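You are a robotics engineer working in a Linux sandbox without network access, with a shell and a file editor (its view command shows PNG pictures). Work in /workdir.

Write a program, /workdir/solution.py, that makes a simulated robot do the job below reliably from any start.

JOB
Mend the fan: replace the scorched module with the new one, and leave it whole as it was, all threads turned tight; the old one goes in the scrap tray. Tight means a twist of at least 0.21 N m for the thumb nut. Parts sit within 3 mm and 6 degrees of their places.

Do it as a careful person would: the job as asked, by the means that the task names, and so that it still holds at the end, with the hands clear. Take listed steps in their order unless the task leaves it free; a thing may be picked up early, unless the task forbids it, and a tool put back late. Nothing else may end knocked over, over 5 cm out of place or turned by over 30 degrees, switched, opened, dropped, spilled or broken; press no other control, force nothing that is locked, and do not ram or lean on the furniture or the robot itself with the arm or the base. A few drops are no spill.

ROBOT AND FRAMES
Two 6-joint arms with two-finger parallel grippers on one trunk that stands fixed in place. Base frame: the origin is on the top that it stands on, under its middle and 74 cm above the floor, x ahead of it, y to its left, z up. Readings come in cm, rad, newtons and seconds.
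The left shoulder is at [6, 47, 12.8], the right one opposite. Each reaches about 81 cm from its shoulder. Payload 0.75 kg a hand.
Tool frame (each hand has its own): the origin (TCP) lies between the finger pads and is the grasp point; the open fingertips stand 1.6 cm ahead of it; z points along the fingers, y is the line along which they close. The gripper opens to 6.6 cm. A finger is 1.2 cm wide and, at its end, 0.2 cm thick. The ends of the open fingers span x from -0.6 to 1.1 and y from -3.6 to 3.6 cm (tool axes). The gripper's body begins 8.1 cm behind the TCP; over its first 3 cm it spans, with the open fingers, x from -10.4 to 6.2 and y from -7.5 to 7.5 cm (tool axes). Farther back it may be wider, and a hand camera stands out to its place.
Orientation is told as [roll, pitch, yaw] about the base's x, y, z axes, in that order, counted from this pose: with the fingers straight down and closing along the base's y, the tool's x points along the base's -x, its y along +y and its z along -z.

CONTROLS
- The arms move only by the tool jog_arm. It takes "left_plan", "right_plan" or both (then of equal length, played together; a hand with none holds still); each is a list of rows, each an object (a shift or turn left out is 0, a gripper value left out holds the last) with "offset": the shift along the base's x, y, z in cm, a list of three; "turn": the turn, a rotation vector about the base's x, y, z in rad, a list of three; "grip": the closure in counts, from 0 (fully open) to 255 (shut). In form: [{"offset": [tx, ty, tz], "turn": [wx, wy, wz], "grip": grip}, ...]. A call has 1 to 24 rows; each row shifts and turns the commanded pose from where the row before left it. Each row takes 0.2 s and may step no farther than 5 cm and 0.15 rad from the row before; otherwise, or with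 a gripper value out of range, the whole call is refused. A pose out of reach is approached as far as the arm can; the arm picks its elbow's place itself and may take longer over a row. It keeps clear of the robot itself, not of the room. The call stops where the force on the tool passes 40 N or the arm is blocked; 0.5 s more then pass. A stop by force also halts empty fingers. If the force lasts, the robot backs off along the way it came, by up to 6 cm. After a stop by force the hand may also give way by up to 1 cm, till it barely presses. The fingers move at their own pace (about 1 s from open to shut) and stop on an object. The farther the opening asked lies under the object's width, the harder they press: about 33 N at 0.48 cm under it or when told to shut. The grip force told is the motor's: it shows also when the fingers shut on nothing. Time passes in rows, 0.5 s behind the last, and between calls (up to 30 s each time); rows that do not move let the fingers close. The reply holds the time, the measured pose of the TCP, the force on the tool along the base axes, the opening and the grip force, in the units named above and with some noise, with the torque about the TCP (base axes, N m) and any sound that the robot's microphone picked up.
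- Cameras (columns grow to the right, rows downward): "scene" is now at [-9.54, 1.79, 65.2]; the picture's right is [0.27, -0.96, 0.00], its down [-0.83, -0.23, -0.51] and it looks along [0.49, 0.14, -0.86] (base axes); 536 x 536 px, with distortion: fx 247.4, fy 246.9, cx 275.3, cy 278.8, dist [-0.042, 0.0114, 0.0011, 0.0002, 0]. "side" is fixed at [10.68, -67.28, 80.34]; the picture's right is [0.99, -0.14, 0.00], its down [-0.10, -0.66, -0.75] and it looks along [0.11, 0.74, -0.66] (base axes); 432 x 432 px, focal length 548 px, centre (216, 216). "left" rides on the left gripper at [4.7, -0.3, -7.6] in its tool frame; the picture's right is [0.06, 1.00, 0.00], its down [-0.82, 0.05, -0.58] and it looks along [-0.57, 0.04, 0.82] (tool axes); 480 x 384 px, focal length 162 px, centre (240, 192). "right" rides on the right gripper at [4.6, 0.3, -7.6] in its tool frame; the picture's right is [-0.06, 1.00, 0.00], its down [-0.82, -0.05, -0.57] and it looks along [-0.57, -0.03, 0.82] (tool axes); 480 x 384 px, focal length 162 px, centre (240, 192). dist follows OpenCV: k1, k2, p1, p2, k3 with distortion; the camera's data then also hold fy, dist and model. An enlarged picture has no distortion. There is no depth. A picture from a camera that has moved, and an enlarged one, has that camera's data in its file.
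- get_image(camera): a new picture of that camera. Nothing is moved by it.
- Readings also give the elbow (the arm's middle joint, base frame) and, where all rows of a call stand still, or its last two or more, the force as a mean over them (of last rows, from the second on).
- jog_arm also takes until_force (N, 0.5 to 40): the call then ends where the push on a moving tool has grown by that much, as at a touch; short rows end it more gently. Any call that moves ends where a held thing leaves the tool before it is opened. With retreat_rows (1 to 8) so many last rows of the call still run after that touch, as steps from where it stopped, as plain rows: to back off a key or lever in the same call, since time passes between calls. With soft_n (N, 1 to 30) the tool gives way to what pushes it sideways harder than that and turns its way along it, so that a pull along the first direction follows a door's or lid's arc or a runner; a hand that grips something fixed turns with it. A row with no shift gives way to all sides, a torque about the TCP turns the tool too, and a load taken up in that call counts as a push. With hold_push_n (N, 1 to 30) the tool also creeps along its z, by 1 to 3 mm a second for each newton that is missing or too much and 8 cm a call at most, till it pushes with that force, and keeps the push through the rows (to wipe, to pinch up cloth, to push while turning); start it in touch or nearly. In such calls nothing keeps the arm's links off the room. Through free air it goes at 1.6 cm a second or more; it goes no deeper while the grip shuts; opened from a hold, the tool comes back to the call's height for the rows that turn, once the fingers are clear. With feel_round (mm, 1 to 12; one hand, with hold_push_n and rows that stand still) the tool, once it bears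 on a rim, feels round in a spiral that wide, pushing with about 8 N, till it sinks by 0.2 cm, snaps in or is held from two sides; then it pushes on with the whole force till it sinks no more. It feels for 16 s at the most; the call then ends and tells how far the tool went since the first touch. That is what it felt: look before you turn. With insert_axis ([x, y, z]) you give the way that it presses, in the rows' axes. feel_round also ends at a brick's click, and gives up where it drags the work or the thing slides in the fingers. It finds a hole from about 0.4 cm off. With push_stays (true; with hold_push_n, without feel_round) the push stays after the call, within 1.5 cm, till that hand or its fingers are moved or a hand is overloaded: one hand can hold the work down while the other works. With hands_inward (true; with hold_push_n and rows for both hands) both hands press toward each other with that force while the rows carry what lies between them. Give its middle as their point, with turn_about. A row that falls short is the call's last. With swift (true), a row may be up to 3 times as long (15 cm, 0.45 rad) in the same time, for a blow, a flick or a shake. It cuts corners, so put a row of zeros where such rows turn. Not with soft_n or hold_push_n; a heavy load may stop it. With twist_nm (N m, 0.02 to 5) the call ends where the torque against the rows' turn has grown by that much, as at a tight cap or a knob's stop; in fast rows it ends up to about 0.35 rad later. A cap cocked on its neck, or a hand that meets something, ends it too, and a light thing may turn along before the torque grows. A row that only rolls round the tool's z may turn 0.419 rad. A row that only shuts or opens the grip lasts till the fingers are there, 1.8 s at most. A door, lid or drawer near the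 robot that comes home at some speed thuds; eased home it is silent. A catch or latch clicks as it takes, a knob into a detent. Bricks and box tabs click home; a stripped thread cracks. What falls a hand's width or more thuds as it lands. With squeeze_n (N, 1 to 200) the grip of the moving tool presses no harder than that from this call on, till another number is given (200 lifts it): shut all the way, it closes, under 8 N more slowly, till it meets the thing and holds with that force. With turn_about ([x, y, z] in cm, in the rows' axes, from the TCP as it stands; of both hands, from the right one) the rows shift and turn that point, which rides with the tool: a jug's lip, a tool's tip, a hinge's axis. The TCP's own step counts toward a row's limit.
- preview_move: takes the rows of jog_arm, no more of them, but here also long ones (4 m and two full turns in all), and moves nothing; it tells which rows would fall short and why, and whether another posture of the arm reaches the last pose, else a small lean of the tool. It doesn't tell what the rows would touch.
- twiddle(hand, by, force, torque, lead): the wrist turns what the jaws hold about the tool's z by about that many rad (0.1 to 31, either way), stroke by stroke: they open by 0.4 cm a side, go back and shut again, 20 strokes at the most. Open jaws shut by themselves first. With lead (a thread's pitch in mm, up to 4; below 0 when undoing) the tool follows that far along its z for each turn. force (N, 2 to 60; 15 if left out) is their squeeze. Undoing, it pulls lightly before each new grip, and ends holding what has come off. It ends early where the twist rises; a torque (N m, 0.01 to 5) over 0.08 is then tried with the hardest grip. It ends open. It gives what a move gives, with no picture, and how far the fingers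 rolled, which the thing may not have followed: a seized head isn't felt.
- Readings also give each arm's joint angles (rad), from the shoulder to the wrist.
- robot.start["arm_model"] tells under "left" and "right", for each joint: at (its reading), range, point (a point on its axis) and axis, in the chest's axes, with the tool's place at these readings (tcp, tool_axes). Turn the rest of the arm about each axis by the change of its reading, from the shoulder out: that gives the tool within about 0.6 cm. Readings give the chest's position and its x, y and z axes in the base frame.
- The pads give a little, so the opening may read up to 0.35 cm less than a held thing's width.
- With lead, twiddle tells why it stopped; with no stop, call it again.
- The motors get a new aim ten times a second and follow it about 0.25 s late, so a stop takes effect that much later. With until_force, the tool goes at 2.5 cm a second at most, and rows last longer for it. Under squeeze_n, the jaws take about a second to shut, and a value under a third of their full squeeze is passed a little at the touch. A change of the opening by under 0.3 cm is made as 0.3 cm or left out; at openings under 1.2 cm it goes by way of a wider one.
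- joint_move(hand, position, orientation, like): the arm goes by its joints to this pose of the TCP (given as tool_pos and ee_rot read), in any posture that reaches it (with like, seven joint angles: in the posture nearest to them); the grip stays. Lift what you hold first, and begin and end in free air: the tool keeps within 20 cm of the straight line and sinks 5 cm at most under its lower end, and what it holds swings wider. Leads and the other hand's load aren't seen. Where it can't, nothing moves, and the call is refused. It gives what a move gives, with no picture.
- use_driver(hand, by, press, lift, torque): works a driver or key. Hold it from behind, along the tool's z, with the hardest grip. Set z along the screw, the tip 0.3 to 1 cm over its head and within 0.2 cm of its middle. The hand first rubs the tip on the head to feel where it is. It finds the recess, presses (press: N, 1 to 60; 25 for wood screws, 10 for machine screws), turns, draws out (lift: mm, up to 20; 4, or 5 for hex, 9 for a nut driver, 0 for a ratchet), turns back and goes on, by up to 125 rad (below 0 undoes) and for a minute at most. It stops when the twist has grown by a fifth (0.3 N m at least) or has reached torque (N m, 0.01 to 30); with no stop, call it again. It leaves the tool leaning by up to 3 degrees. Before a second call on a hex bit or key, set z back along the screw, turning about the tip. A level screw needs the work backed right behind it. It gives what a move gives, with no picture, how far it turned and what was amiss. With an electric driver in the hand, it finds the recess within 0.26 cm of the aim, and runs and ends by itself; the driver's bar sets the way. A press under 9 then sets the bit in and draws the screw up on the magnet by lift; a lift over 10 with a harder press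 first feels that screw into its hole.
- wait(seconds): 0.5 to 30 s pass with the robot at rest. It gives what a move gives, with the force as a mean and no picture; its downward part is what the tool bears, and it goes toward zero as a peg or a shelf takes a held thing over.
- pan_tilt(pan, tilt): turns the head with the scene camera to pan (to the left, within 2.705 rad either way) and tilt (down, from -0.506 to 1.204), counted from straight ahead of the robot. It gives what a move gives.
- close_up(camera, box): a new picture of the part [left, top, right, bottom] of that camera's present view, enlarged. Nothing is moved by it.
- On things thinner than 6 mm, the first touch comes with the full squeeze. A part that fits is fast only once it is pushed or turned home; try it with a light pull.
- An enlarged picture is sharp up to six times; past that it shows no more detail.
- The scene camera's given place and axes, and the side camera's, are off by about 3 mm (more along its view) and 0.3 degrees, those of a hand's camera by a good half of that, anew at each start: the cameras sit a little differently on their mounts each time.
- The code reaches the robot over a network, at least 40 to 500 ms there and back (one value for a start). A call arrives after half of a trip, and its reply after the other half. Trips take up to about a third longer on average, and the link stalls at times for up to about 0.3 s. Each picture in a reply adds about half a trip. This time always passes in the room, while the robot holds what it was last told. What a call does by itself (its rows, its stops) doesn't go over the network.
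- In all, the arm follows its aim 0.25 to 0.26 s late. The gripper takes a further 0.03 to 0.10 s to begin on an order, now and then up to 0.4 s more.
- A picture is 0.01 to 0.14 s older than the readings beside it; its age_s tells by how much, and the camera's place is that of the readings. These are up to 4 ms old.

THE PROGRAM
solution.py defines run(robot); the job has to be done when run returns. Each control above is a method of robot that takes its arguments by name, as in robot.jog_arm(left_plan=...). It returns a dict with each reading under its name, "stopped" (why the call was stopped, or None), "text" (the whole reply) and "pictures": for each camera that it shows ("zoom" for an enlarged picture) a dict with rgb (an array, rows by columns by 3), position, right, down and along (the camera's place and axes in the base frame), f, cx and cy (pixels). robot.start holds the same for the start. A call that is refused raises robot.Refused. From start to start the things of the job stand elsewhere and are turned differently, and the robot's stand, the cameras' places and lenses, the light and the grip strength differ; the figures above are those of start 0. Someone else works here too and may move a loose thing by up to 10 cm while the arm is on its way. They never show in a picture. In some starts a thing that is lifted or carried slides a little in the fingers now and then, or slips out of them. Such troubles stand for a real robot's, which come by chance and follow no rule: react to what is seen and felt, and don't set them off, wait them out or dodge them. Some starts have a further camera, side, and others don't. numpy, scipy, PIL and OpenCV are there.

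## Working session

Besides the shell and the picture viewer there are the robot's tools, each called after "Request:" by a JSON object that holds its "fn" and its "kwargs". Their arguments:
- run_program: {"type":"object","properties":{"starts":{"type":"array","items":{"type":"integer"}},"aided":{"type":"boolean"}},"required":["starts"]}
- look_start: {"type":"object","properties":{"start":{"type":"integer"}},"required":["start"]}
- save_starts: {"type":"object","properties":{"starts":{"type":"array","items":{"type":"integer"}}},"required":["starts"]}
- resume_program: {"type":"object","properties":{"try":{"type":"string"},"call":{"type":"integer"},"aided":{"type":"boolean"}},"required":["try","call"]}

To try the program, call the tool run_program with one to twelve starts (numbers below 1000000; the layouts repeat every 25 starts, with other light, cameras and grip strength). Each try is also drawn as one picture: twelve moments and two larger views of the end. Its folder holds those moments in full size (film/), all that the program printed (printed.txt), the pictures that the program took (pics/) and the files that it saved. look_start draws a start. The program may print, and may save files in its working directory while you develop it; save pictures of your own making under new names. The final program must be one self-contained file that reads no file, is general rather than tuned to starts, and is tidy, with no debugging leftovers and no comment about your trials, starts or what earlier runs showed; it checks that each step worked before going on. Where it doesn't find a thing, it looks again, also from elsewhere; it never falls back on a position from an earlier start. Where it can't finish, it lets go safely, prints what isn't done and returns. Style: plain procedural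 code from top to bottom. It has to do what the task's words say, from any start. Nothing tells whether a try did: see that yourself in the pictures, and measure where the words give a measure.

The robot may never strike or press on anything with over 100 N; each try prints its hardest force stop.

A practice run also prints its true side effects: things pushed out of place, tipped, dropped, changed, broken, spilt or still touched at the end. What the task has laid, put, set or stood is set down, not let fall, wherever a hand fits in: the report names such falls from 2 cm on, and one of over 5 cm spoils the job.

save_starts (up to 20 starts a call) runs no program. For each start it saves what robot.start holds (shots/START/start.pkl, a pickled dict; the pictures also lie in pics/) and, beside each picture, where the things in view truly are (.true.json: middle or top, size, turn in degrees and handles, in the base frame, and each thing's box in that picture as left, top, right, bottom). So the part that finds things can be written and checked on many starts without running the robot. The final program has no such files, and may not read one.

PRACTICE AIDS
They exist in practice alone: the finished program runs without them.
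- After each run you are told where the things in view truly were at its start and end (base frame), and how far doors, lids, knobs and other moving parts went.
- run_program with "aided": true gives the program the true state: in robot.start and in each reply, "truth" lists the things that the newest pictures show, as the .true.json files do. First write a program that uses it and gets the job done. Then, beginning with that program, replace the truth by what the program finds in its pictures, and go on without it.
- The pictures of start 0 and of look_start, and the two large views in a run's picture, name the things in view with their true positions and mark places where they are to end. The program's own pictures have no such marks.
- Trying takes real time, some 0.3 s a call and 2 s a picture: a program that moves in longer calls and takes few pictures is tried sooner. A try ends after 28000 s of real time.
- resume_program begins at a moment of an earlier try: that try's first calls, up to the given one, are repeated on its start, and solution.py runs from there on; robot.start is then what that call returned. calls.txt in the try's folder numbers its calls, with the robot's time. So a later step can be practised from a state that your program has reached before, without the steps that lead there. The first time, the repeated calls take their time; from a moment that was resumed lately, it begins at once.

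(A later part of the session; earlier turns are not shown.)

```bash
cd /workdir && cat b_see.py
```

```text
# ---------------------------------------------------------------- shapes of the things

DARK, BRIGHT, WARM = ("grey", -1), ("grey", 1), ("warm", 1)
MODULE_SEAT, HEAD_SEAT, NUT_SEAT, NUT_ON_TIP, STUD_TOP = 6.2, 6.8, 11.25, 11.87, 12.2
REST_TOP, TRAY_FLOOR, FINGER_LENGTH = 1.4, 0.4, 1.6


def rectangle(half_x, half_y, corner=0.0):
    arcs = []
    for quarter, (sx, sy) in enumerate(((1, 1), (-1, 1), (-1, -1), (1, -1))):
        angles = (quarter + np.linspace(0, 1, 4 if corner else 1)) * np.pi / 2
        arcs.append(np.c_[sx * (half_x - corner) + corner * np.cos(angles), sy * (half_y - corner) + corner * np.sin(angles)])
    return np.vstack(arcs + [arcs[0][:1]])


def circle(radius, count):
    angles = np.linspace(0, 2 * np.pi, count + 1)
    return radius * np.c_[np.cos(angles), np.sin(angles)]


def outline(paths, height, shade, near=None, step=0.2, probe=(0.35, 0.35), exact=True):
    """Points along level paths that have the thing on their left. Sides that face the camera show at the height `near`."""
    points, normals = [], []
    for path in np.array(paths, float):
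        for a, b in zip(path[:-1], path[1:]):
            length = np.linalg.norm(b - a)
            count = max(1, int(length / step))
            points += [[*(a + (b - a) * (k + 0.5) / count), height] for k in range(count)]
            normals += [[(b - a)[1] / length, -(b - a)[0] / length, 0.0]] * count
    return {"points": np.array(points), "normals": np.array(normals), "drop": 0.0 if near is None else height - near,
            "shade": shade, "probe": probe, "exact": exact}


def block(half_x, half_y, low, high, y=0.0):
    return np.array([[-half_x, y - half_y, low], [half_x, y + half_y, high]])


def solid(outlines, blocks, folds):
    """A shape: what shows of it, what it hides, and in how many turns it looks the same."""
    return {"outlines": outlines, "blocks": blocks, "folds": folds}


def stack(*layers):
    """One shape out of (shape, height) pairs."""
    return solid([dict(line, points=line["points"] + z * UP) for shape, z in layers for line in shape["outlines"]],
                 [corners + z * UP for shape, z in layers for corners in shape["blocks"]],
                 min(shape["folds"] for shape, _ in layers))


FOOT = solid([outline([rectangle(6.2, 4.17, 1.3)], 0.6, DARK, step=0.3, probe=(0.3, 0.7))],
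             [block(3.2, 0.9, 0.7, 5.2), block(3.0, 1.9, 5.0, 6.1), block(0.4, 0.4, MODULE_SEAT, STUD_TOP)], 2)
OLD_MODULE = solid([outline([rectangle(2.2, 2.2)], 0.6, WARM)], [block(2.15, 2.15, 0.0, 0.5)], 4)
NEW_MODULE = solid([outline([rectangle(2.2, 2.2)], 0.6, BRIGHT)], OLD_MODULE["blocks"], 4)
HEAD = solid([outline([rectangle(2.7, 2.19)], 4.45, DARK, near=np.nan),
              outline([circle(0.5, 12) + [0.0, -5.4]], 2.5, WARM, probe=(0.4, 0.6), exact=False)],
             [block(2.65, 2.15, 0.6, 4.4), block(1.3, 1.1, 1.1, 3.7, y=-3.3), block(7.7, 0.5, 1.8, 3.2, y=-5.0)], 1)
NUT = solid([outline([circle(1.535, 36)], 1.58, WARM)], [block(1.2, 1.2, 0.0, 1.4)], 12)
REST_END = np.array([[2.3, -1.4], [3.5, -1.4], [3.5, 1.4], [2.3, 1.4]])
REST = solid([outline([REST_END, -REST_END], REST_TOP, WARM, exact=False)], [], 2)
TRAY = solid([outline([rectangle(6.5, 5.0, 1.0)], 2.2, BRIGHT, near=0.1, step=0.5, probe=(0.2, 0.45)),
              outline([rectangle(6.1, 4.6, 0.7)], 2.2, DARK, step=0.5, probe=(0.4, 0.2), exact=False)], [], 2)
FINGER_END = np.array([[-0.70, 3.70], [-0.79, 3.355], [0.28, 3.355], [0.95, 3.70]])
FINGERTIPS = solid([outline([path], -FINGER_LENGTH, DARK, step=0.08, probe=(0.15, 0.15))
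                    for path in (FINGER_END, FINGER_END[::-1] * [1, -1])], [], 1)


# ---------------------------------------------------------------- cameras

def from_tool(view, tcp, tool):
    """A hand's view as it is with the tool at this pose."""
    eye, axes = state[view["hand"]]["mount"]
    return dict(view, tcp=tcp, tool=tool, eye=tcp + tool @ eye, axes=axes @ tool.T)


def tilted(view, tilt):
    return from_tool(view, view["tcp"], matrix([*tilt, 0.0]) @ view["tool"]) if view["hand"] else view


def as_view(picture, hand=None):
    rgb = picture["rgb"].astype(np.float32)
    view = {"hand": hand, "f": picture["f"], "centre": np.array([picture["cx"], picture["cy"]]),
            "eye": np.array(picture["position"], float), "axes": orthonormal([picture["right"], picture["down"], picture["along"]]),
            "rgb": rgb, "grey": np.log(rgb.mean(axis=2) + 8), "warm": 0.5 * np.log((rgb[..., 0] + 12) / (rgb[..., 2] + 12))}
    if not hand:
        return view
    eye, axes = state[hand]["told_mount"]
    tool = view["axes"].T @ axes
    view.update(opening=float(read(hand, "grip_width")), held=state[hand]["held"])
    return from_tool(view, view["eye"] - tool @ eye, true_axes(hand, tool))


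def project(view, points):
    rays = (points - view["eye"]) @ view["axes"].T
    return view["centre"] + view["f"] * rays[..., :2] / np.maximum(rays[..., 2:], 0.1)


def placed(points, place):
    return points @ spin(place[3]).T + place[:3]


def box_around(view, points, size):
    """The part of a picture of this size that shows the points."""
    pixels = project(view, points)
    low, high = pixels.min(axis=0), pixels.max(axis=0)
    half = size / 2 * np.clip(((high - low) / size).max(), 1 / 6, 1)
    middle = np.clip((low + high) / 2, half, size - half)
    return np.r_[middle - half, middle + half].tolist()


def hand_view(hand, shape, place, margin, in_hand=False):
    """An enlarged picture of a shape at a place: on the table, or in the frame of the hand held fingers down."""
    position, axes = tool_pose(hand)
    pose = (np.zeros(3), FINGERS_DOWN) if in_hand else (position, true_axes(hand, axes))
    points = np.vstack([line["points"] + margin * line["normals"] for line in shape["outlines"]])
    lens = state[hand]["lens"]
    box = box_around(from_tool(dict(lens, hand=hand), *pose), placed(points, place), 2 * lens["centre"])
    view = as_view(call("close_up", camera=hand, box=box)["pictures"]["zoom"], hand)
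    return from_tool(dict(view, held=None), *pose) if in_hand else view


def table_view(middle, reach):
    """A picture of the table from the head, with any large sheet of paper blanked out: its drawings look like the parts."""
    call("pan_tilt", pan=float(np.arctan2(middle[1], max(middle[0], 0) + 10)), tilt=1.15)
    whole = as_view(call("get_image", camera="scene")["pictures"]["scene"])
    points = np.c_[middle[:2] + circle(reach, 8), np.zeros(9)]
    box = box_around(whole, points, np.array(whole["rgb"].shape[1::-1]))
    view = as_view(call("close_up", camera="scene", box=box)["pictures"]["zoom"])
    pale = (view["grey"] > np.median(view["grey"]) + 0.3) & (np.abs(view["warm"] - np.median(view["warm"])) < 0.15)
    blank = np.zeros(pale.shape, np.uint8)
    for contour in cv2.findContours(pale.astype(np.uint8), cv2.RETR_EXTERNAL, cv2.CHAIN_APPROX_SIMPLE)[0]:
        if cv2.contourArea(contour) > 170 * (view["f"] / view["eye"][2]) ** 2:
            cv2.fillPoly(blank, [cv2.convexHull(contour)], 1)
    return dict(view, **{channel: np.where(blank, np.float32(np.nan), view[channel]) for channel in ("grey", "warm")})


# ---------------------------------------------------------------- finding shapes in pictures

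def sample(image, pixels):
    at = (pixels - 0.5).astype(np.float32)
    return cv2.remap(image, at[..., 0], at[..., 1], cv2.INTER_LINEAR, borderMode=cv2.BORDER_CONSTANT, borderValue=np.nan)


def crosses(eye, points, blocks, beyond):
    """Which rays from the eye pass through a block before they have gone `beyond` times the way to their point."""
    way = points - eye + 1e-9
    hit = np.zeros(len(points), bool)
    for low, high in blocks:
        a, b = (low - eye) / way, (high - eye) / way
        enter, leave = np.minimum(a, b).max(axis=1), np.maximum(a, b).min(axis=1)
        hit |= (leave > np.maximum(enter, 0)) & (enter < beyond)
    return hit


def behind_hand(view, points):
    """Which points the fingers, or the part between them, hide."""
    eye, points = ((p - view["tcp"]) @ view["tool"] @ FINGERS_DOWN for p in (view["eye"], points))
    gap = view["opening"] / 2 - 0.25
    fingers = [block(half_x, 3.0, low, high, y=side * (gap + 3.0))
               for side in (-1, 1) for half_x, low, high in ((0.9, -1.9, 0.0), (1.7, 0.0, 2.5), (2.6, 2.5, 7.0))]
    hidden = crosses(eye, points, fingers, 1.1)
    if view["held"]:
        hold = view["held"]["hold"]
        eye, points = ((p - hold[:3]) @ spin(hold[3]) for p in (eye, points))
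        hidden |= crosses(eye, points, [corners + [[-0.2], [0.2]] for corners in view["held"]["shape"]["blocks"]], 1.0)
    return hidden


def in_sight(view, shape, place):
    """The outlines of a shape at a place, cut down to the points that the view can show."""
    eye = spin(-place[3]) @ (view["eye"] - place[:3])
    seen = []
    for line in shape["outlines"]:
        points, normals = line["points"].copy(), line["normals"]
        points[((eye - points) * normals).sum(axis=1) > 0.0, 2] -= line["drop"]
        keep = np.isfinite(points[:, 2])
        points, normals = points[keep], normals[keep]
        beside = points + 0.2 * normals
        pixels = project(view, placed(points, place))
        keep = ((pixels > 5) & (pixels < np.array(view["rgb"].shape[1::-1]) - 5)).all(axis=1)
        if line["exact"]:
            keep &= ~crosses(eye, beside, shape["blocks"], 50 if line["shade"] is DARK else 0.99)
        if view["hand"]:
            keep &= ~behind_hand(view, placed(beside, place))
        if keep.sum() > 3:
            seen.append(dict(line, points=points[keep], normals=normals[keep]))
    return seen


def flatten(view, image, middle, height, cells, pitch):
    """A picture redrawn on a level plane, as a square of 2 cells + 1 on a side with x along its rows."""
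    steps = np.arange(-cells, cells + 1) * pitch
    x, y = np.meshgrid(middle[0] + steps, middle[1] + steps)
    size = view["f"] * pitch / np.linalg.norm(np.r_[middle[:2], height] - view["eye"])
    return sample(cv2.GaussianBlur(image, (0, 0), max(0.6 * size, 0.5)), project(view, np.dstack([x, y, np.full(x.shape, height)])))


def contrast_maps(view, lines, middle, yaws, cells, pitch):
    """For every outline, yaw and shift on the table: how well the picture shows the contrast expected across it."""
    margin = int((max(np.hypot(*line["points"][:, :2].T).max() for line in lines) + 1) / pitch) + 2
    side, planes = 2 * cells + 1, {}
    maps = np.zeros((len(lines), len(yaws), side, side), np.float32)
    for n, line in enumerate(lines):
        channel, sign = line["shade"]
        every = max(1, len(line["points"]) // 40)
        points, normals = line["points"][::every], line["normals"][::every]
        for z in set(points[:, 2]):
            planes[z] = flatten(view, view[channel], middle, middle[2] + z, cells + margin, pitch) * np.float32(4 * sign)
        for k, yaw in enumerate(yaws):
            inner, outer = (np.round((points + d * normals) @ spin(yaw).T / pitch).astype(int) + margin
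                            for d in (-line["probe"][0], line["probe"][1]))
            for z, a, b in zip(points[:, 2], inner, outer):
                step = planes[z][a[1]:a[1] + side, a[0]:a[0] + side] - planes[z][b[1]:b[1] + side, b[0]:b[0] + side]
                maps[n, k] += np.fmax(np.minimum(step, 1), -0.3) / len(points)
            maps[n, k] = cv2.GaussianBlur(maps[n, k], (3, 3), 0.15 / pitch)
    return maps


def candidates(view, shape, middle, reach):
    """The three likeliest places of a shape within a wide reach, at any yaw."""
    pitch = 0.3
    cells, yaws = int(reach / pitch), np.arange(0, 2 * np.pi / shape["folds"], 0.12)
    total = contrast_maps(view, shape["outlines"], middle, yaws, cells, pitch).sum(axis=0)
    for _ in range(3):
        k, row, column = np.unravel_index(total.argmax(), total.shape)
        yield np.array([middle[0] + (column - cells) * pitch, middle[1] + (row - cells) * pitch, middle[2], yaws[k]])
        total[:, max(row - 12, 0):row + 13, max(column - 12, 0):column + 13] = -np.inf


def summit(scores):
    """The index of the highest score; where the top is flat, of its middle."""
    top = np.argwhere(scores > scores.max() - 0.015)
    return top[np.argmin(((top - top.mean(axis=0)) ** 2).sum(axis=1))]


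def match(view, shape, place, reach, turn, slack):
    """A shape's outlines near a place, each with its own best place within a slack of the others, and their mean score."""
    lines = in_sight(view, shape, place)
    if not lines:
        return [], [place], 0.0
    pitch = 0.125
    cells, spare = int((reach + slack) / pitch), int(slack / pitch)
    yaws = place[3] + np.arange(-int(turn / 0.05), int(turn / 0.05) + 1) * 0.05
    maps = contrast_maps(view, lines, place, yaws, cells, pitch)
    total = maximum_filter(maps, (1, 1, 2 * spare + 1, 2 * spare + 1)).sum(axis=0) + 0.1 * maps.sum(axis=0)
    k, row, column = summit(total)
    top, left = max(row - spare, 0), max(column - spare, 0)
    windows, places = maps[:, k, top:row + spare + 1, left:column + spare + 1], []
    for window in windows:
        r, c = summit(window)
        places.append(np.array([place[0] + (left + c - cells) * pitch, place[1] + (top + r - cells) * pitch, place[2], yaws[k]]))
    return lines, places, windows.max(axis=(1, 2)).mean()


def edges_near(view, line, place, reach):
    """The sharp edges across an outline's points: the whole outline is shifted onto the best first, then each point."""
    pixels = project(view, placed(line["points"], place))
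    outward, along = ((project(view, placed(line["points"] + 0.01 * way, place)) - pixels) / 0.01
                      for way in (line["normals"], np.cross(UP, line["normals"])))
    along /= np.linalg.norm(along, axis=1)[:, None]
    across = along[:, ::-1] * [1, -1]
    across *= np.sign((across * outward).sum(axis=1))[:, None]
    scale = (across * outward).sum(axis=1)
    half = int(2 * (1.8 * reach * scale.max() + 8))
    steps = np.arange(-half, half + 1) / 2
    channel, sign = line["shade"]
    image = (view["rgb"] @ np.float32([1, 0, -1] if channel == "warm" else [1 / 3] * 3)) * -sign
    profile = np.mean([sample(image, pixels[:, None] + t * along[:, None] + steps[:, None] * across[:, None])
                       for t in range(-4, 5)], axis=0)
    rise = np.nan_to_num(np.gradient(profile, axis=1)) * 2
    rise = gaussian_filter1d(rise, 1.5, axis=1) - 0.9 * gaussian_filter1d(rise, 6.0, axis=1)
    shifts = np.array([(x, y) for x in np.linspace(-1, 1, 25) for y in np.linspace(-1, 1, 25)])
    moved = scale[:, None] * (line["normals"][:, :2] @ shifts.T) * reach
    strength = maximum_filter(np.sqrt(rise.clip(0, 9)), (1, 1 + 2 * int(reach * scale.mean() / 6)))
    votes = np.take_along_axis(strength, np.round(2 * moved).astype(int) + half, axis=1).sum(axis=0)
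    apart = steps - moved[:, np.argmax(votes * (1 - 0.05 * (shifts ** 2).sum(axis=1))), None]
    apart /= np.maximum(reach * scale / 4, 2.0)[:, None]
    peaks = (rise > np.roll(rise, 1, axis=1)) & (rise >= np.roll(rise, -1, axis=1)) & (np.abs(apart) <= 1)
    best = np.argmax(rise * peaks * np.exp(-0.5 * apart ** 2), axis=1).clip(1, len(steps) - 2)
    before, at, after = (rise[np.arange(len(best)), best + d] for d in (-1, 0, 1))
    offset = steps[best] + 0.25 * (before - after) / np.minimum(before - 2 * at + after, -1e-6)
    good = peaks[np.arange(len(best)), best] & (at > 0.4)
    return line["points"][good], (pixels + offset[:, None] * across)[good], (across / scale[:, None])[good]


def solve(view, marks, values, prior, doubt, loose):
    """The place (x, y, z, yaw) and the tilt of the tool that bring marked points onto their edges, and what each misses by."""
    points, pixels, across = marks

    def misses(v):
        return ((project(tilted(view, v[4:]), placed(points, v)) - pixels) * across).sum(axis=1)

    weights = 1.0
    for _ in range(3):
        values = least_squares(lambda v: np.r_[weights * misses(v) / 0.05, (v - prior) / doubt], values, method="lm", max_nfev=100).x
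        weights = 1 / np.sqrt(1 + (misses(values) / loose) ** 2)
    return values, misses(values)


def refine(view, shape, values, prior, doubt, reaches):
    """Draw a shape onto the sharp edges, in ever narrower steps. Returns its place and the share of its edges found."""
    for reach in reaches:
        seen = tilted(view, values[4:])
        lines = [line for line in in_sight(seen, shape, values) if line["exact"]]
        if not lines:
            return prior, 0.0
        marks = [np.vstack(part) for part in zip(*(edges_near(seen, line, values, reach) for line in lines))]
        values, misses = solve(view, marks, values, prior, doubt, max(reach / 8, 0.02))
    return values, (np.abs(misses) < 0.04).sum() / sum(len(line["points"]) for line in lines)


def fit(view, shape, prior, doubt, reach, turn, slack):
    """Fit a shape to a view. Returns its place with the tool's tilt, its contrast score and the share of its edges found."""
    values = prior
    for wide in (reach, slack):
        seen = tilted(view, values[4:])
        lines, places, _ = match(seen, shape, values[:4], wide, turn, slack)
        if not lines:
            return prior, 0.0, 0.0
        points = np.vstack([line["points"] for line in lines] * 2)
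        pixels = np.vstack([project(seen, placed(line["points"], at)) for line, at in zip(lines, places)] * 2)
        size = np.linalg.norm(placed(points, places[0]) - seen["eye"], axis=1)[:, None] / view["f"] / 3
        marks = points, pixels, size * np.repeat(np.eye(2), len(points) // 2, axis=0)
        values, _ = solve(view, marks, np.r_[np.mean(places, axis=0), values[4:]], prior, doubt, 0.1)
    values, share = max((refine(view, shape, start, prior, doubt, (0.9, 0.4, 0.2, 0.1)[first:])
                         for start in (values, prior) for first in (0, 1)), key=lambda found: found[1])
    return values, match(tilted(view, values[4:]), shape, values[:4], 0.13, 0.0, 0.13)[2], share
```

```bash
cd /workdir && cat c_job.py
```

```text
# ---------------------------------------------------------------- moving about

TRAVEL_HEIGHT, REST_HEIGHT = 18.5, 31.0
ROLL_LIMIT = 2.9
EASY_REACH, LOW_REACH = 51.0, 56.0
STIFFNESS = 23.0


def from_shoulder(hand, point):
    """The distance and the direction of a point from a shoulder, seen from above."""
    way = point[..., :2] - state[hand]["points"][0, :2]
    return np.linalg.norm(way, axis=-1), np.arctan2(way[..., 1], way[..., 0])


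def highest(hand, position, axes):
    """The position, lowered as far as needed for the arm to reach it with some ease."""
    beyond = spin(from_shoulder(hand, position)[1])[:, 0] * 0.5
    for sink in np.arange(0.0, max(position[2] - 14.5, 0.1), 0.5):
        if inverse(hand, position + beyond + (0.8 - sink) * UP, axes) is not None:
            return position - sink * UP
    raise Mishap(f"the {hand} arm cannot reach {np.round(position, 1)}")


def pose_for(hand, place, height, turn):
    """The pose that brings the held part, or else the grasp point, to a height over a place and a turn against it."""
    hold = state[hand]["held"]["hold"] if state[hand]["held"] else np.zeros(6)
    yaw = spin(place[3] + turn - hold[3])
    position = place[:3] + height * UP - yaw @ hold[:3]
    wanted = axes = yaw @ matrix([*hold[4:], 0.0]) @ FINGERS_DOWN
    for _ in range(3):
        q = inverse(hand, highest(hand, position, axes) + spin(from_shoulder(hand, position)[1])[:, 0] * 0.5 + 0.8 * UP, axes)
        axes = matrix(-wrist_axes(hand, q) @ state[hand]["wrist_error"]) @ wanted
    return position, axes


def travel(hand, position, axes, within=0.06):
    """Go to a pose; unless it is close by, the way leads over everything on the table."""
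    here, here_axes = tool_pose(hand)
    if np.hypot(*(position - here)[:2]) > 1.2 or np.linalg.norm(rotvec(axes @ here_axes.T)) > 0.3:
        height = max(TRAVEL_HEIGHT, here[2], position[2])
        if height > here[2] + 0.5:
            move(hand, highest(hand, np.r_[here[:2], height], here_axes), here_axes)
        move(hand, highest(hand, np.r_[position[:2], height], axes), axes)
    settle(hand, highest(hand, position, axes), axes, within)


def clear_off(hand):
    """Raise a hand and take it to its side, out of the head's view."""
    position, axes = tool_pose(hand)
    rest = np.r_[state[hand]["points"][0, :2] * [1.0, 0.92] + [24.0, 0.0], REST_HEIGHT]
    if np.linalg.norm(position - rest) < 9.0:
        return
    position = np.r_[position[:2], max(position[2], REST_HEIGHT)]
    if inverse(hand, position + 2 * UP, axes) is None:
        travel(hand, np.r_[position[:2], max(TRAVEL_HEIGHT, read(hand, "tool_pos")[2])], axes, 1.0)
        position, axes, _ = forward(hand, joints(hand) - [0.0, 0.22, 0.0, 0.0, 0.0, 0.0])
    move(hand, position, axes)
    move(hand, rest + max(position[2] - REST_HEIGHT, 0.0) * UP, FINGERS_DOWN, 3.0)


def ease(hand, lift):
    """Take back a part of the command that the arm, being held up, has not followed."""
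    lean = state[hand]["lean"]
    play(hand, [{"offset": [0.0, 0.0, float(lift)]}])
    state[hand]["lean"] = lean


def lower(hand, position, axes, step, patience=2):
    """Go straight down to a pose in small steps, until something is in the way. Returns the height still missing."""
    missed = []
    for _ in range(60):
        z = read(hand, "tool_pos")[2]
        way = min(z - position[2], step)
        if way < 0.1 or len(missed) == patience:
            break
        move(hand, np.r_[position[:2], z - way], axes)
        short = read(hand, "tool_pos")[2] - z + way
        missed = missed + [short] if short / way > 0.6 else []
    if missed:
        ease(hand, sum(missed))
    return read(hand, "tool_pos")[2] - position[2]


def lift(hand, position, axes, step):
    """Go straight up to a pose in small steps."""
    for _ in range(30):
        z = read(hand, "tool_pos")[2]
        if z > position[2] - 0.1:
            return
        move(hand, np.r_[position[:2], min(z + step, position[2])], axes)
    raise Mishap("the hand is held down")


def set_grip(hand, opening):
    play(hand, [{"grip": int(255 * (1 - min(opening / FULL_OPENING, 1)))}])


def roll(hand, angle, step, **options):
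    """Turn the tool about its own axis, counter-clockwise as seen from above."""
    count = int(abs(angle) / step) + 1
    return play(hand, [{"turn": (state[hand]["aim"][1][:, 2] * -angle / count).tolist()}] * count, **options)


# ---------------------------------------------------------------- finding things

WORK_AREAS = np.array([[18.0, 17.0, 0.0], [22.0, -15.0, 0.0], [35.0, 30.0, 0.0], [5.0, 30.0, 0.0]])


def new_site(name, shape, score, place=None):
    """A thing on the table: its look, the contrast score that it has to reach, and its place (x, y, z, yaw)."""
    return {"name": name, "shape": shape, "score": score, "place": place}


def find(site):
    """Look for a thing with the head's camera: around its last place, then all over the table."""
    for hand in HANDS:
        clear_off(hand)
    shape, last = site["shape"], site["place"]
    areas = [(middle, 30.0) for middle in WORK_AREAS]
    for middle, reach in areas if last is None else [(np.r_[last[:2], 0.0], 13.0)] + areas:
        view = table_view(middle, max(reach, 24.0) + 4.0)
        _, places, score = max((match(view, shape, place, 0.6, 0.1, 0.0) for place in candidates(view, shape, middle, reach)),
                               key=lambda found: found[2])
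        if score > site["score"]:
            site["place"] = places[0]
            if last is not None:
                site["place"][3] = last[3] + wrap(places[0][3] - last[3], 2 * np.pi / shape["folds"])
            return
    raise GiveUp(f"the {site['name']} is not to be seen")


def observe(hand, site, reach, lean=0.002):
    """Measure a thing with a hand's camera. Returns its place and the tilt of the tool, or None if it is not there."""
    view = hand_view(hand, site["shape"], site["place"], reach + 1.2)
    values, score, share = fit(view, site["shape"], np.r_[site["place"], 0.0, 0.0], np.array([5.0, 5.0, 0.5, 0.3, lean, lean]),
                               reach, 0.1 + 0.06 * reach, 0.4 + 7 * lean)
    return values if score > site["score"] + (0.1 if reach > 1.0 else -0.1) and share > 0.45 else None


def check_hold(hand):
    """Measure where the held part lies in the hand."""
    part = state[hand]["held"]
    view = hand_view(hand, part["shape"], part["hold"], 1.0, in_hand=True)
    values, score, share = fit(view, part["shape"], part["hold"], np.array([0.5, 0.1, 0.5, 0.03, 0.003, 0.05]), 0.8, 0.0, 0.13)
    if share > 0.45:
        part["hold"] = values


def easiest_turn(hand, site, turns):
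    """Of several turns over a site, the one that keeps the wrist in its range and its bulky side off the stud and the post."""
    held = state[hand]["held"]
    yaws = site["place"][3] + np.array(turns) - (held["hold"][3] if held else 0.0)
    twists = np.abs(wrap(yaws - from_shoulder(hand, site["place"])[1]))
    bulks = site["place"][:2] + 4.0 * np.c_[np.cos(yaws), np.sin(yaws)]
    tall = [np.zeros(2)] + ([] if site is state["fan"] else [state["fan"]["place"][:2]])
    crowding = sum(np.maximum(9.5 - np.linalg.norm(bulks - point, axis=1), 0.0) for point in tall)
    return turns[np.argmin(100 * (twists > ROLL_LIMIT) + twists + crowding)]


def line_up(hand, site, heights, turns, lean=0.002, level=0):
    """Come down over a site, correcting by the hand's camera at each of the heights; it is sought anew if it has gone.

    Returns the turn chosen and the tilt of the tool as it was last seen.
    """
    turn = easiest_turn(hand, site, turns)
    for _ in range(10):
        travel(hand, *pose_for(hand, site["place"], heights[level], turn), 0.06 if level == len(heights) - 1 else 0.15)
        if state[hand]["held"]:
            check_hold(hand)
        values = observe(hand, site, 1.0 if level else 3.0, lean)
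        shift = np.inf if values is None else np.hypot(*(values[:2] - site["place"][:2]))
        if values is not None:
            site["place"] = values[:4]
        elif level == 0:
            find(site)
        if shift > 0.7:
            level, turn = 0, easiest_turn(hand, site, turns)
        elif level < len(heights) - 1:
            level += 1
        else:
            return turn, values[4:]
    raise Mishap(f"the hand does not come into line with the {site['name']}")


def free_spot(part, hands):
    """A place on the bare table with room for a part, within the reach of these hands."""
    for hand in HANDS:
        clear_off(hand)
    fan, pitch, cells = state["fan"]["place"], 0.5, 80
    middle = np.r_[fan[:2] + np.mean([state[hand]["points"][0, :2] for hand in hands], axis=0), 0.0] / 2
    view = table_view(middle, cells * pitch)
    grey, warm = (flatten(view, view[channel], middle, 0.0, cells, pitch) for channel in ("grey", "warm"))
    bare = ((np.hypot(*np.gradient(grey)) + np.hypot(*np.gradient(warm)) < 0.06)
            & (np.abs(grey - np.nanmedian(grey)) < 0.6) & (np.abs(warm - np.nanmedian(warm)) < 0.1))
    room, headroom = (distance_transform_edt(np.pad(mask, 1))[1:-1, 1:-1] * pitch for mask in (bare, np.isfinite(grey)))
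    spots = middle[:2] + np.dstack(np.meshgrid(*[np.arange(-cells, cells + 1) * pitch] * 2))
    to_fan, direction = np.linalg.norm(spots - fan[:2], axis=2), from_shoulder(hands[0], spots)[1]
    margins = [headroom - 9, to_fan - 7 - part["span"], np.linalg.norm(spots, axis=2) - 10 - part["span"], spots[..., 0] + 5]
    for hand in hands:
        margins += [from_shoulder(hand, spots)[0] - 21, LOW_REACH - 2 - from_shoulder(hand, spots)[0]]
    rows, columns = np.indices(room.shape)
    for x, y, radius in part["room"]:
        shift = (x + 1j * y) * np.exp(1j * direction) / pitch
        margins.append(map_coordinates(room, [rows + shift.imag, columns + shift.real], order=1) - radius)
    margin = np.min(margins, axis=0)
    best = np.unravel_index(np.argmax(np.minimum(margin, 2.5) - 0.03 * to_fan), margin.shape)
    if margin[best] < -1.0:
        raise GiveUp(f"there is no room on the table for the {part['name']}")
    return np.r_[spots[best], 0.0, direction[best]]


# ---------------------------------------------------------------- calibration

def calibrate(hand, site):
    """Find how the camera sits on the hand, from the fingertips, and how the hand leans, from a thing that stands level."""
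    arm = state[hand]
    height = max(line["points"][:, 2].max() for line in site["shape"]["outlines"]) / 2 + 10.5
    set_grip(hand, FULL_OPENING)
    for twist in (0.0, 0.7, -0.7, 1.4, -1.4, 2.1):
        turn = from_shoulder(hand, site["place"])[1] + twist - site["place"][3]
        travel(hand, *pose_for(hand, site["place"], 20.0, turn), 0.5)
        view = dict(hand_view(hand, FINGERTIPS, np.zeros(4), 0.9, in_hand=True), hand=None)
        values, _, share = fit(view, FINGERTIPS, np.zeros(6), np.array([0.3, 0.3, 0.3, 0.01, 1.0, 1.0]), 0.7, 0.0, 0.13)
        if share > 0.85:
            arm["mount"] = (arm["mount"][0] - FINGERS_DOWN @ values[:3], arm["mount"][1])
            break
    _, tilt = line_up(hand, site, [height + 3.0], [0.0, np.pi], lean=0.1)
    arm["wrist_error"] += np.linalg.solve(wrist_axes(hand, joints(hand)), [*tilt, 0.0])
    for _ in range(3):
        rolls, readings = [], []
        for quarter in (0.0, np.pi / 2, np.pi):
            turn, tilt = line_up(hand, site, [height], quarter + np.array([0.0, -0.5, 0.5]), lean=0.02)
            rolls.append([1.0, np.exp(1j * (site["place"][3] + turn))])
            readings.append([complex(*site["place"][:2]), complex(*tilt)])
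        (steady, turning), rest = np.linalg.lstsq(rolls, readings, rcond=None)[:2]
        if rest[0] < 0.15 ** 2 and rest[1] < 0.012 ** 2 and abs(turning[0]) < 0.3:
            arm["wrist_error"] += np.linalg.solve(wrist_axes(hand, joints(hand)), [steady[1].real, steady[1].imag, 0.0])
            skew = FINGERS_DOWN @ matrix([turning[1].real, turning[1].imag, 0.0]) @ FINGERS_DOWN
            arm["mount"] = (skew @ arm["mount"][0] - FINGERS_DOWN @ [turning[0].real, turning[0].imag, 0.0], arm["mount"][1] @ skew.T)
            break
    arm["calibrated"] = True


def hand_for(site):
    """The hand nearest to the fan does all that it can reach."""
    near, far = sorted(HANDS, key=lambda hand: from_shoulder(hand, state["fan"]["place"])[0] - 3 * state[hand]["calibrated"])
    reach = from_shoulder(near, site["place"])[0]
    return near if site is state["fan"] or reach < max(LOW_REACH, from_shoulder(far, site["place"])[0]) else far


# ---------------------------------------------------------------- handling parts

def new_part(name, shape, stud_seat, width, grasp_height, grip_turns, span, room):
    """A loose part: its height on the stud, how it is gripped, how far it juts out and the discs (x, y, radius) that it covers."""
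    return {"name": name, "shape": shape, "stud_seat": stud_seat, "width": width, "grasp_height": grasp_height,
            "grip_turns": np.array(grip_turns), "span": span, "room": room, "site": None, "seat": 0.0}


def record(part, site, seat):
    """Note at which site and height a part lies, and what the fan looks like then."""
    part.update(site=site, seat=seat)
    layers = sorted(((each["shape"], each["seat"]) for each in state["parts"] if each["site"] is state["fan"]), key=lambda layer: layer[1])
    state["fan"]["shape"] = stack((FOOT, 0.0), *(layers[1:] if len(layers) > 1 else layers))


def grasp(hand, part, height):
    """Shut the fingers on a part whose underside lies this far below the grasp point."""
    set_grip(hand, 0.0)
    if not grips(hand, part):
        raise Mishap(f"the fingers have missed the {part['name']}")
    part["hold"] = np.array([0.0, 0.0, -height, 0.0, 0.0, 0.0])
    state[hand]["held"] = part


def let_go(hand):
    part, state[hand]["held"] = state[hand]["held"], None
    set_grip(hand, part["width"] + 1.6)


def take(hand, part):
    """Grip a part where it lies and raise it straight up, clear of the stud if it is on it."""
    site, seat, fan = part["site"], part["seat"], state["fan"]
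    folds, turns = part["shape"]["folds"], part["grip_turns"]
    set_grip(hand, part["width"] + 1.8)
    height = max(seat + part["grasp_height"], FINGER_LENGTH + 0.4)
    turn, _ = line_up(hand, site, height + np.array([7.0, 2.6, 0.0]), turns if folds > 1 else [easiest_turn(hand, fan, turns)], 0.01)
    position, axes = pose_for(hand, site["place"], height, turn)
    settle(hand, position, axes)
    if height > seat + part["grasp_height"]:
        lower(hand, position - 1.0 * UP, axes, 0.2)
        height = FINGER_LENGTH
    grasp(hand, part, height - seat)
    part["hold"][3] = wrap(-turn, 2 * np.pi / folds)
    record(part, None, 0.0)
    lift(hand, position + (STUD_TOP - seat + 0.8 if site is fan else 1.5) * UP, axes, 0.5)


def lies_at(hand, part, place):
    """Whether the hand's camera sees a part at this place."""
    values = observe(hand, new_site(part["name"], part["shape"], 0.4, place), 1.0)
    return values is not None and np.hypot(*(values[:2] - place[:2])) < 0.8 and abs(values[2] - place[2]) < 0.45


def set_down(hand, place):
    """Lower the held part at a place until it rests there, let go and see that it lies there."""
    part = state[hand]["held"]
    site = new_site(part["name"], part["shape"], 0.55, place)
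    turn = easiest_turn(hand, site, np.linspace(0, 2 * np.pi, part["shape"]["folds"], endpoint=False) if part["shape"]["folds"] % 4 else [0.0, np.pi])
    travel(hand, *pose_for(hand, place, 3.0, turn), 0.2)
    check_hold(hand)
    position, axes = pose_for(hand, place, 0.0, turn)
    lower(hand, position + 1.0 * UP, axes, 0.6)
    if not -1.4 < lower(hand, position - 1.2 * UP, axes, 0.25) - 1.2 < 1.3:
        raise Mishap(f"something is in the way of the {part['name']}")
    let_go(hand)
    site["place"] = np.r_[place[:2], read(hand, "tool_pos")[2] - max(-part["hold"][2], FINGER_LENGTH), place[3]]
    record(part, site, 0.0)
    lift(hand, position + 3.5 * UP, axes, 1.2)
    if not lies_at(hand, part, site["place"]):
        find(site)


def put_on_stud(hand):
    """Lower the held part over the stud's tip, trying all round if it does not go on, and let go of it on its seat."""
    part, fan = state[hand]["held"], state["fan"]
    depth = STUD_TOP - part["stud_seat"]
    turns = [0.0] if part["shape"]["folds"] == 1 else part["grip_turns"]
    for count, aside in enumerate(np.vstack([[0.0, 0.0], circle(0.17, 6)[1:], circle(0.34, 11)[1:]])):
        turn, _ = line_up(hand, fan, STUD_TOP + np.array([2.0, 0.6]), turns, level=min(count, 1))
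        turns = [turn]
        tip, axes = pose_for(hand, fan["place"] + [*aside, 0.0, 0.0], STUD_TOP, turn)
        settle(hand, tip + 0.6 * UP, axes, 0.04)
        if lower(hand, tip - min(depth, 0.8) * UP, axes, 0.2) < min(depth, 0.8) / 2 + 0.05:
            lower(hand, tip - (depth - 1.6) * UP, axes, 0.4)
            if lower(hand, tip - (depth + 0.5) * UP, axes, 0.2) < 0.85:
                break
        lift(hand, tip + 0.6 * UP, axes, 0.4)
    else:
        raise GiveUp(f"the {part['name']} does not go onto the stud")
    let_go(hand)
    record(part, fan, part["stud_seat"])
    lift(hand, read(hand, "tool_pos") + 2.6 * UP, axes, 0.9)
    if not lies_at(hand, part, fan["place"] + [0.0, 0.0, part["seat"], 0.0]):
        record(part, None, 0.0)
        raise Mishap(f"the {part['name']} does not sit on the stud")


def recover(hand, part):
    """After a mishap: raise the hand and, if the part has left it, find out where the part is."""
    fan = state["fan"]
    if state[hand]["held"] and (part["site"] or not grips(hand, part)):
        state[hand]["held"] = None
    if not state[hand]["held"]:
        set_grip(hand, part["width"] + 1.8)
    position, axes = tool_pose(hand)
    lift(hand, highest(hand, np.r_[position[:2], TRAVEL_HEIGHT], axes), axes, 0.8)
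    if state[hand]["held"] or part["site"]:
        return
    if np.hypot(*(position - fan["place"][:3])[:2]) < 2.0 and lies_at(hand, part, fan["place"] + [0.0, 0.0, part["stud_seat"], 0.0]):
        record(part, fan, part["stud_seat"])
        return
    site = new_site(part["name"], part["shape"], 0.55, np.r_[position[:2], 0.0, 0.0])
    find(site)
    record(part, site, 0.0)


# ---------------------------------------------------------------- the thumb nut

STROKE = 5.4
PITCH = 0.1
TIGHT_TWIST = 0.3


def grip_nut(hand, nut, twist):
    """Shut the fingers on the nut where it sits on the stud, with the wrist twisted so far from the middle of its range."""
    fan, height = state["fan"], nut["seat"] + nut["grasp_height"]
    before = fan["place"].copy()
    set_grip(hand, nut["width"] + 1.4)
    near = np.linalg.norm(before[:3] + height * UP - read(hand, "tool_pos")) < 1.0
    if near:
        roll(hand, twist - joints(hand)[5], 0.41)
    for _ in range(3):
        yaw = fan["place"][3]
        turn = from_shoulder(hand, fan["place"])[1] + twist - yaw
        line_up(hand, fan, [height + 3.0, height], [turn], 0.01, int(near))
        if abs(fan["place"][3] - yaw) < 0.15:
            break
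    settle(hand, *pose_for(hand, fan["place"], height, turn), 0.04)
    if near:
        fan["strayed"] += fan["place"] - before
    grasp(hand, nut, nut["grasp_height"])


def turn_nut(hand, nut, angle, step, force, **options):
    """Turn the gripped nut while pressing the fan onto the table. Returns whether the twist has ended the turn."""
    start, pressed = joints(hand)[5], 0.0
    for _ in range(3):
        missing = min((force - read(hand, "contact_force")[2]) / STIFFNESS, 0.6)
        if missing > 0.08:
            ease(hand, -missing)
            pressed += missing
    stopped = roll(hand, angle, step, **options)
    if not stopped:
        ease(hand, (read(hand, "contact_force")[2] - 2.0) / STIFFNESS)
    record(nut, nut["site"], np.clip(nut["seat"] + PITCH * (joints(hand)[5] - start) / (2 * np.pi), NUT_SEAT, NUT_ON_TIP))
    return stopped


def unscrew(hand, nut):
    """Undo the nut until it can be raised without the fan coming along."""
    fan = state["fan"]
    for _ in range(16):
        grip_nut(hand, nut, -STROKE / 2)
        turn_nut(hand, nut, STROKE, 0.1 if nut["seat"] == NUT_SEAT else 0.3, 20.0 if nut["seat"] == NUT_SEAT else 12.0)
        if nut["seat"] == NUT_ON_TIP:
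            position, axes = tool_pose(hand)
            record(nut, None, 0.0)
            lift(hand, position + 1.2 * UP, axes, 0.4)
            values = observe(hand, fan, 1.0)
            if values is not None and values[2] < fan["place"][2] + 0.5:
                return
            record(nut, fan, NUT_ON_TIP)
            lower(hand, position, axes, 0.3)
        let_go(hand)
    raise GiveUp("the thumb nut does not come off")


def screw_down(hand, nut):
    """Run the nut down until it bears, then tighten it with a measured twist."""
    for _ in range(16):
        grip_nut(hand, nut, STROKE / 2)
        bears = turn_nut(hand, nut, -STROKE, 0.11, 12.0, twist_nm=0.1)
        let_go(hand)
        if bears:
            grip_nut(hand, nut, 0.3)
            tight = turn_nut(hand, nut, -0.7, 0.025, 22.0, twist_nm=TIGHT_TWIST)
            let_go(hand)
            if tight:
                return
    raise GiveUp("the thumb nut does not get tight")


def shift_fan(hand, nut, change):
    """Carry the whole fan a little way by its tight nut, just off the table."""
    fan, height = state["fan"], nut["seat"]
    grip_nut(hand, nut, -wrap(change[3]) / 2)
    position, axes = tool_pose(hand)
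    lift(hand, position + 0.8 * UP, axes, 0.4)
    turn = from_shoulder(hand, fan["place"])[1] - wrap(change[3]) / 2 - fan["place"][3]
    fan["place"] = fan["place"] + change * [1, 1, 0, 1]
    fan["strayed"] += change
    position, axes = pose_for(hand, fan["place"], height, turn)
    settle(hand, position + 0.8 * UP, axes, 0.2)
    lower(hand, position - 0.6 * UP, axes, 0.25)
    let_go(hand)


# ---------------------------------------------------------------- the job

def bring(part, goal):
    """Bring a part onto the fan's stud, into the tray or, with no goal, onto the table; the other hand may have to pass it on."""
    fan, spot = state["fan"], None
    for _ in range(6):
        receiver = hand_for(goal or fan)
        hand = next((hand for hand in HANDS if state[hand]["held"]), None) or hand_for(part["site"])
        try:
            if goal is None or hand != receiver:
                spot = free_spot(part, sorted({hand, receiver}, key=hand.__ne__))
            if not state[hand]["calibrated"]:
                calibrate(hand, part["site"])
            if part["site"] is fan and part["shape"] is NUT:
                unscrew(hand, part)
            elif part["site"]:
                take(hand, part)
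            if goal is None or hand != receiver:
                set_down(hand, spot)
                clear_off(hand) if hand != receiver else None
            elif goal is fan:
                put_on_stud(hand)
            else:
                turn, _ = line_up(hand, goal, [12.0], [np.pi / 2, -np.pi / 2])
                set_down(hand, goal["place"] + [0.0, 0.0, TRAY_FLOOR + 0.3, turn])
            if hand == receiver:
                return
        except Mishap as reason:
            print(f"Trying again: {reason}")
            recover(hand, part)
    raise GiveUp(f"the {part['name']} could not be put in its place")


def mend():
    disc, blades = [(0.0, 0.0, 4.5)], [(x, -5.0, 2.8) for x in (-6.5, -3.0, 0.0, 3.0, 6.5)]
    nut = new_part("thumb nut", NUT, NUT_ON_TIP, 2.95, 2.1, np.arange(4) * np.pi / 2, 7.0, disc)
    head = new_part("fan head", HEAD, HEAD_SEAT, 5.35, 4.0, [np.pi / 2, -np.pi / 2], 9.0, [(0.0, 0.0, 5.5)] + blades)
    old = new_part("scorched module", OLD_MODULE, MODULE_SEAT, 4.35, 1.25, [0.0, np.pi], 4.0, disc)
    new = new_part("new module", NEW_MODULE, MODULE_SEAT, 4.35, 1.25, [0.0, np.pi], 4.0, disc)
    fan = dict(new_site("fan", FOOT, 0.62), strayed=np.zeros(4))
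    rest = new_site("new module", stack((NEW_MODULE, REST_TOP), (REST, 0.0)), 0.65)
    tray = new_site("scrap tray", TRAY, 0.37)
    state.update(fan=fan, parts=[nut, head, old, new])
    for part, site, seat in ((old, fan, MODULE_SEAT), (head, fan, HEAD_SEAT), (nut, fan, NUT_SEAT), (new, rest, REST_TOP)):
        record(part, site, seat)
    for site in (fan, rest, tray):
        find(site)
    hand = hand_for(fan)
    calibrate(hand, fan)
    reach, direction = from_shoulder(hand, fan["place"])
    if reach > EASY_REACH + 1.0:
        shift_fan(hand, nut, np.r_[-min(reach - EASY_REACH, 4.0) * spin(direction)[:, 0], 0.0])
    for part, goal in ((nut, None), (head, None), (old, tray), (new, fan), (head, fan), (nut, fan)):
        bring(part, goal)
    screw_down(hand, nut)
    if np.hypot(*fan["strayed"][:2]) > 2.0 or abs(wrap(fan["strayed"][3])) > 0.2:
        shift_fan(hand, nut, -fan["strayed"])
    line_up(hand, fan, [TRAVEL_HEIGHT], [joints(hand)[5] + from_shoulder(hand, fan["place"])[1] - fan["place"][3]], 0.01)


def run(robot):
    set_up(robot)
    try:
        mend()
    except GiveUp as reason:
        print(f"Not done: {reason}")
    for hand in HANDS:
        clear_off(hand)
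```

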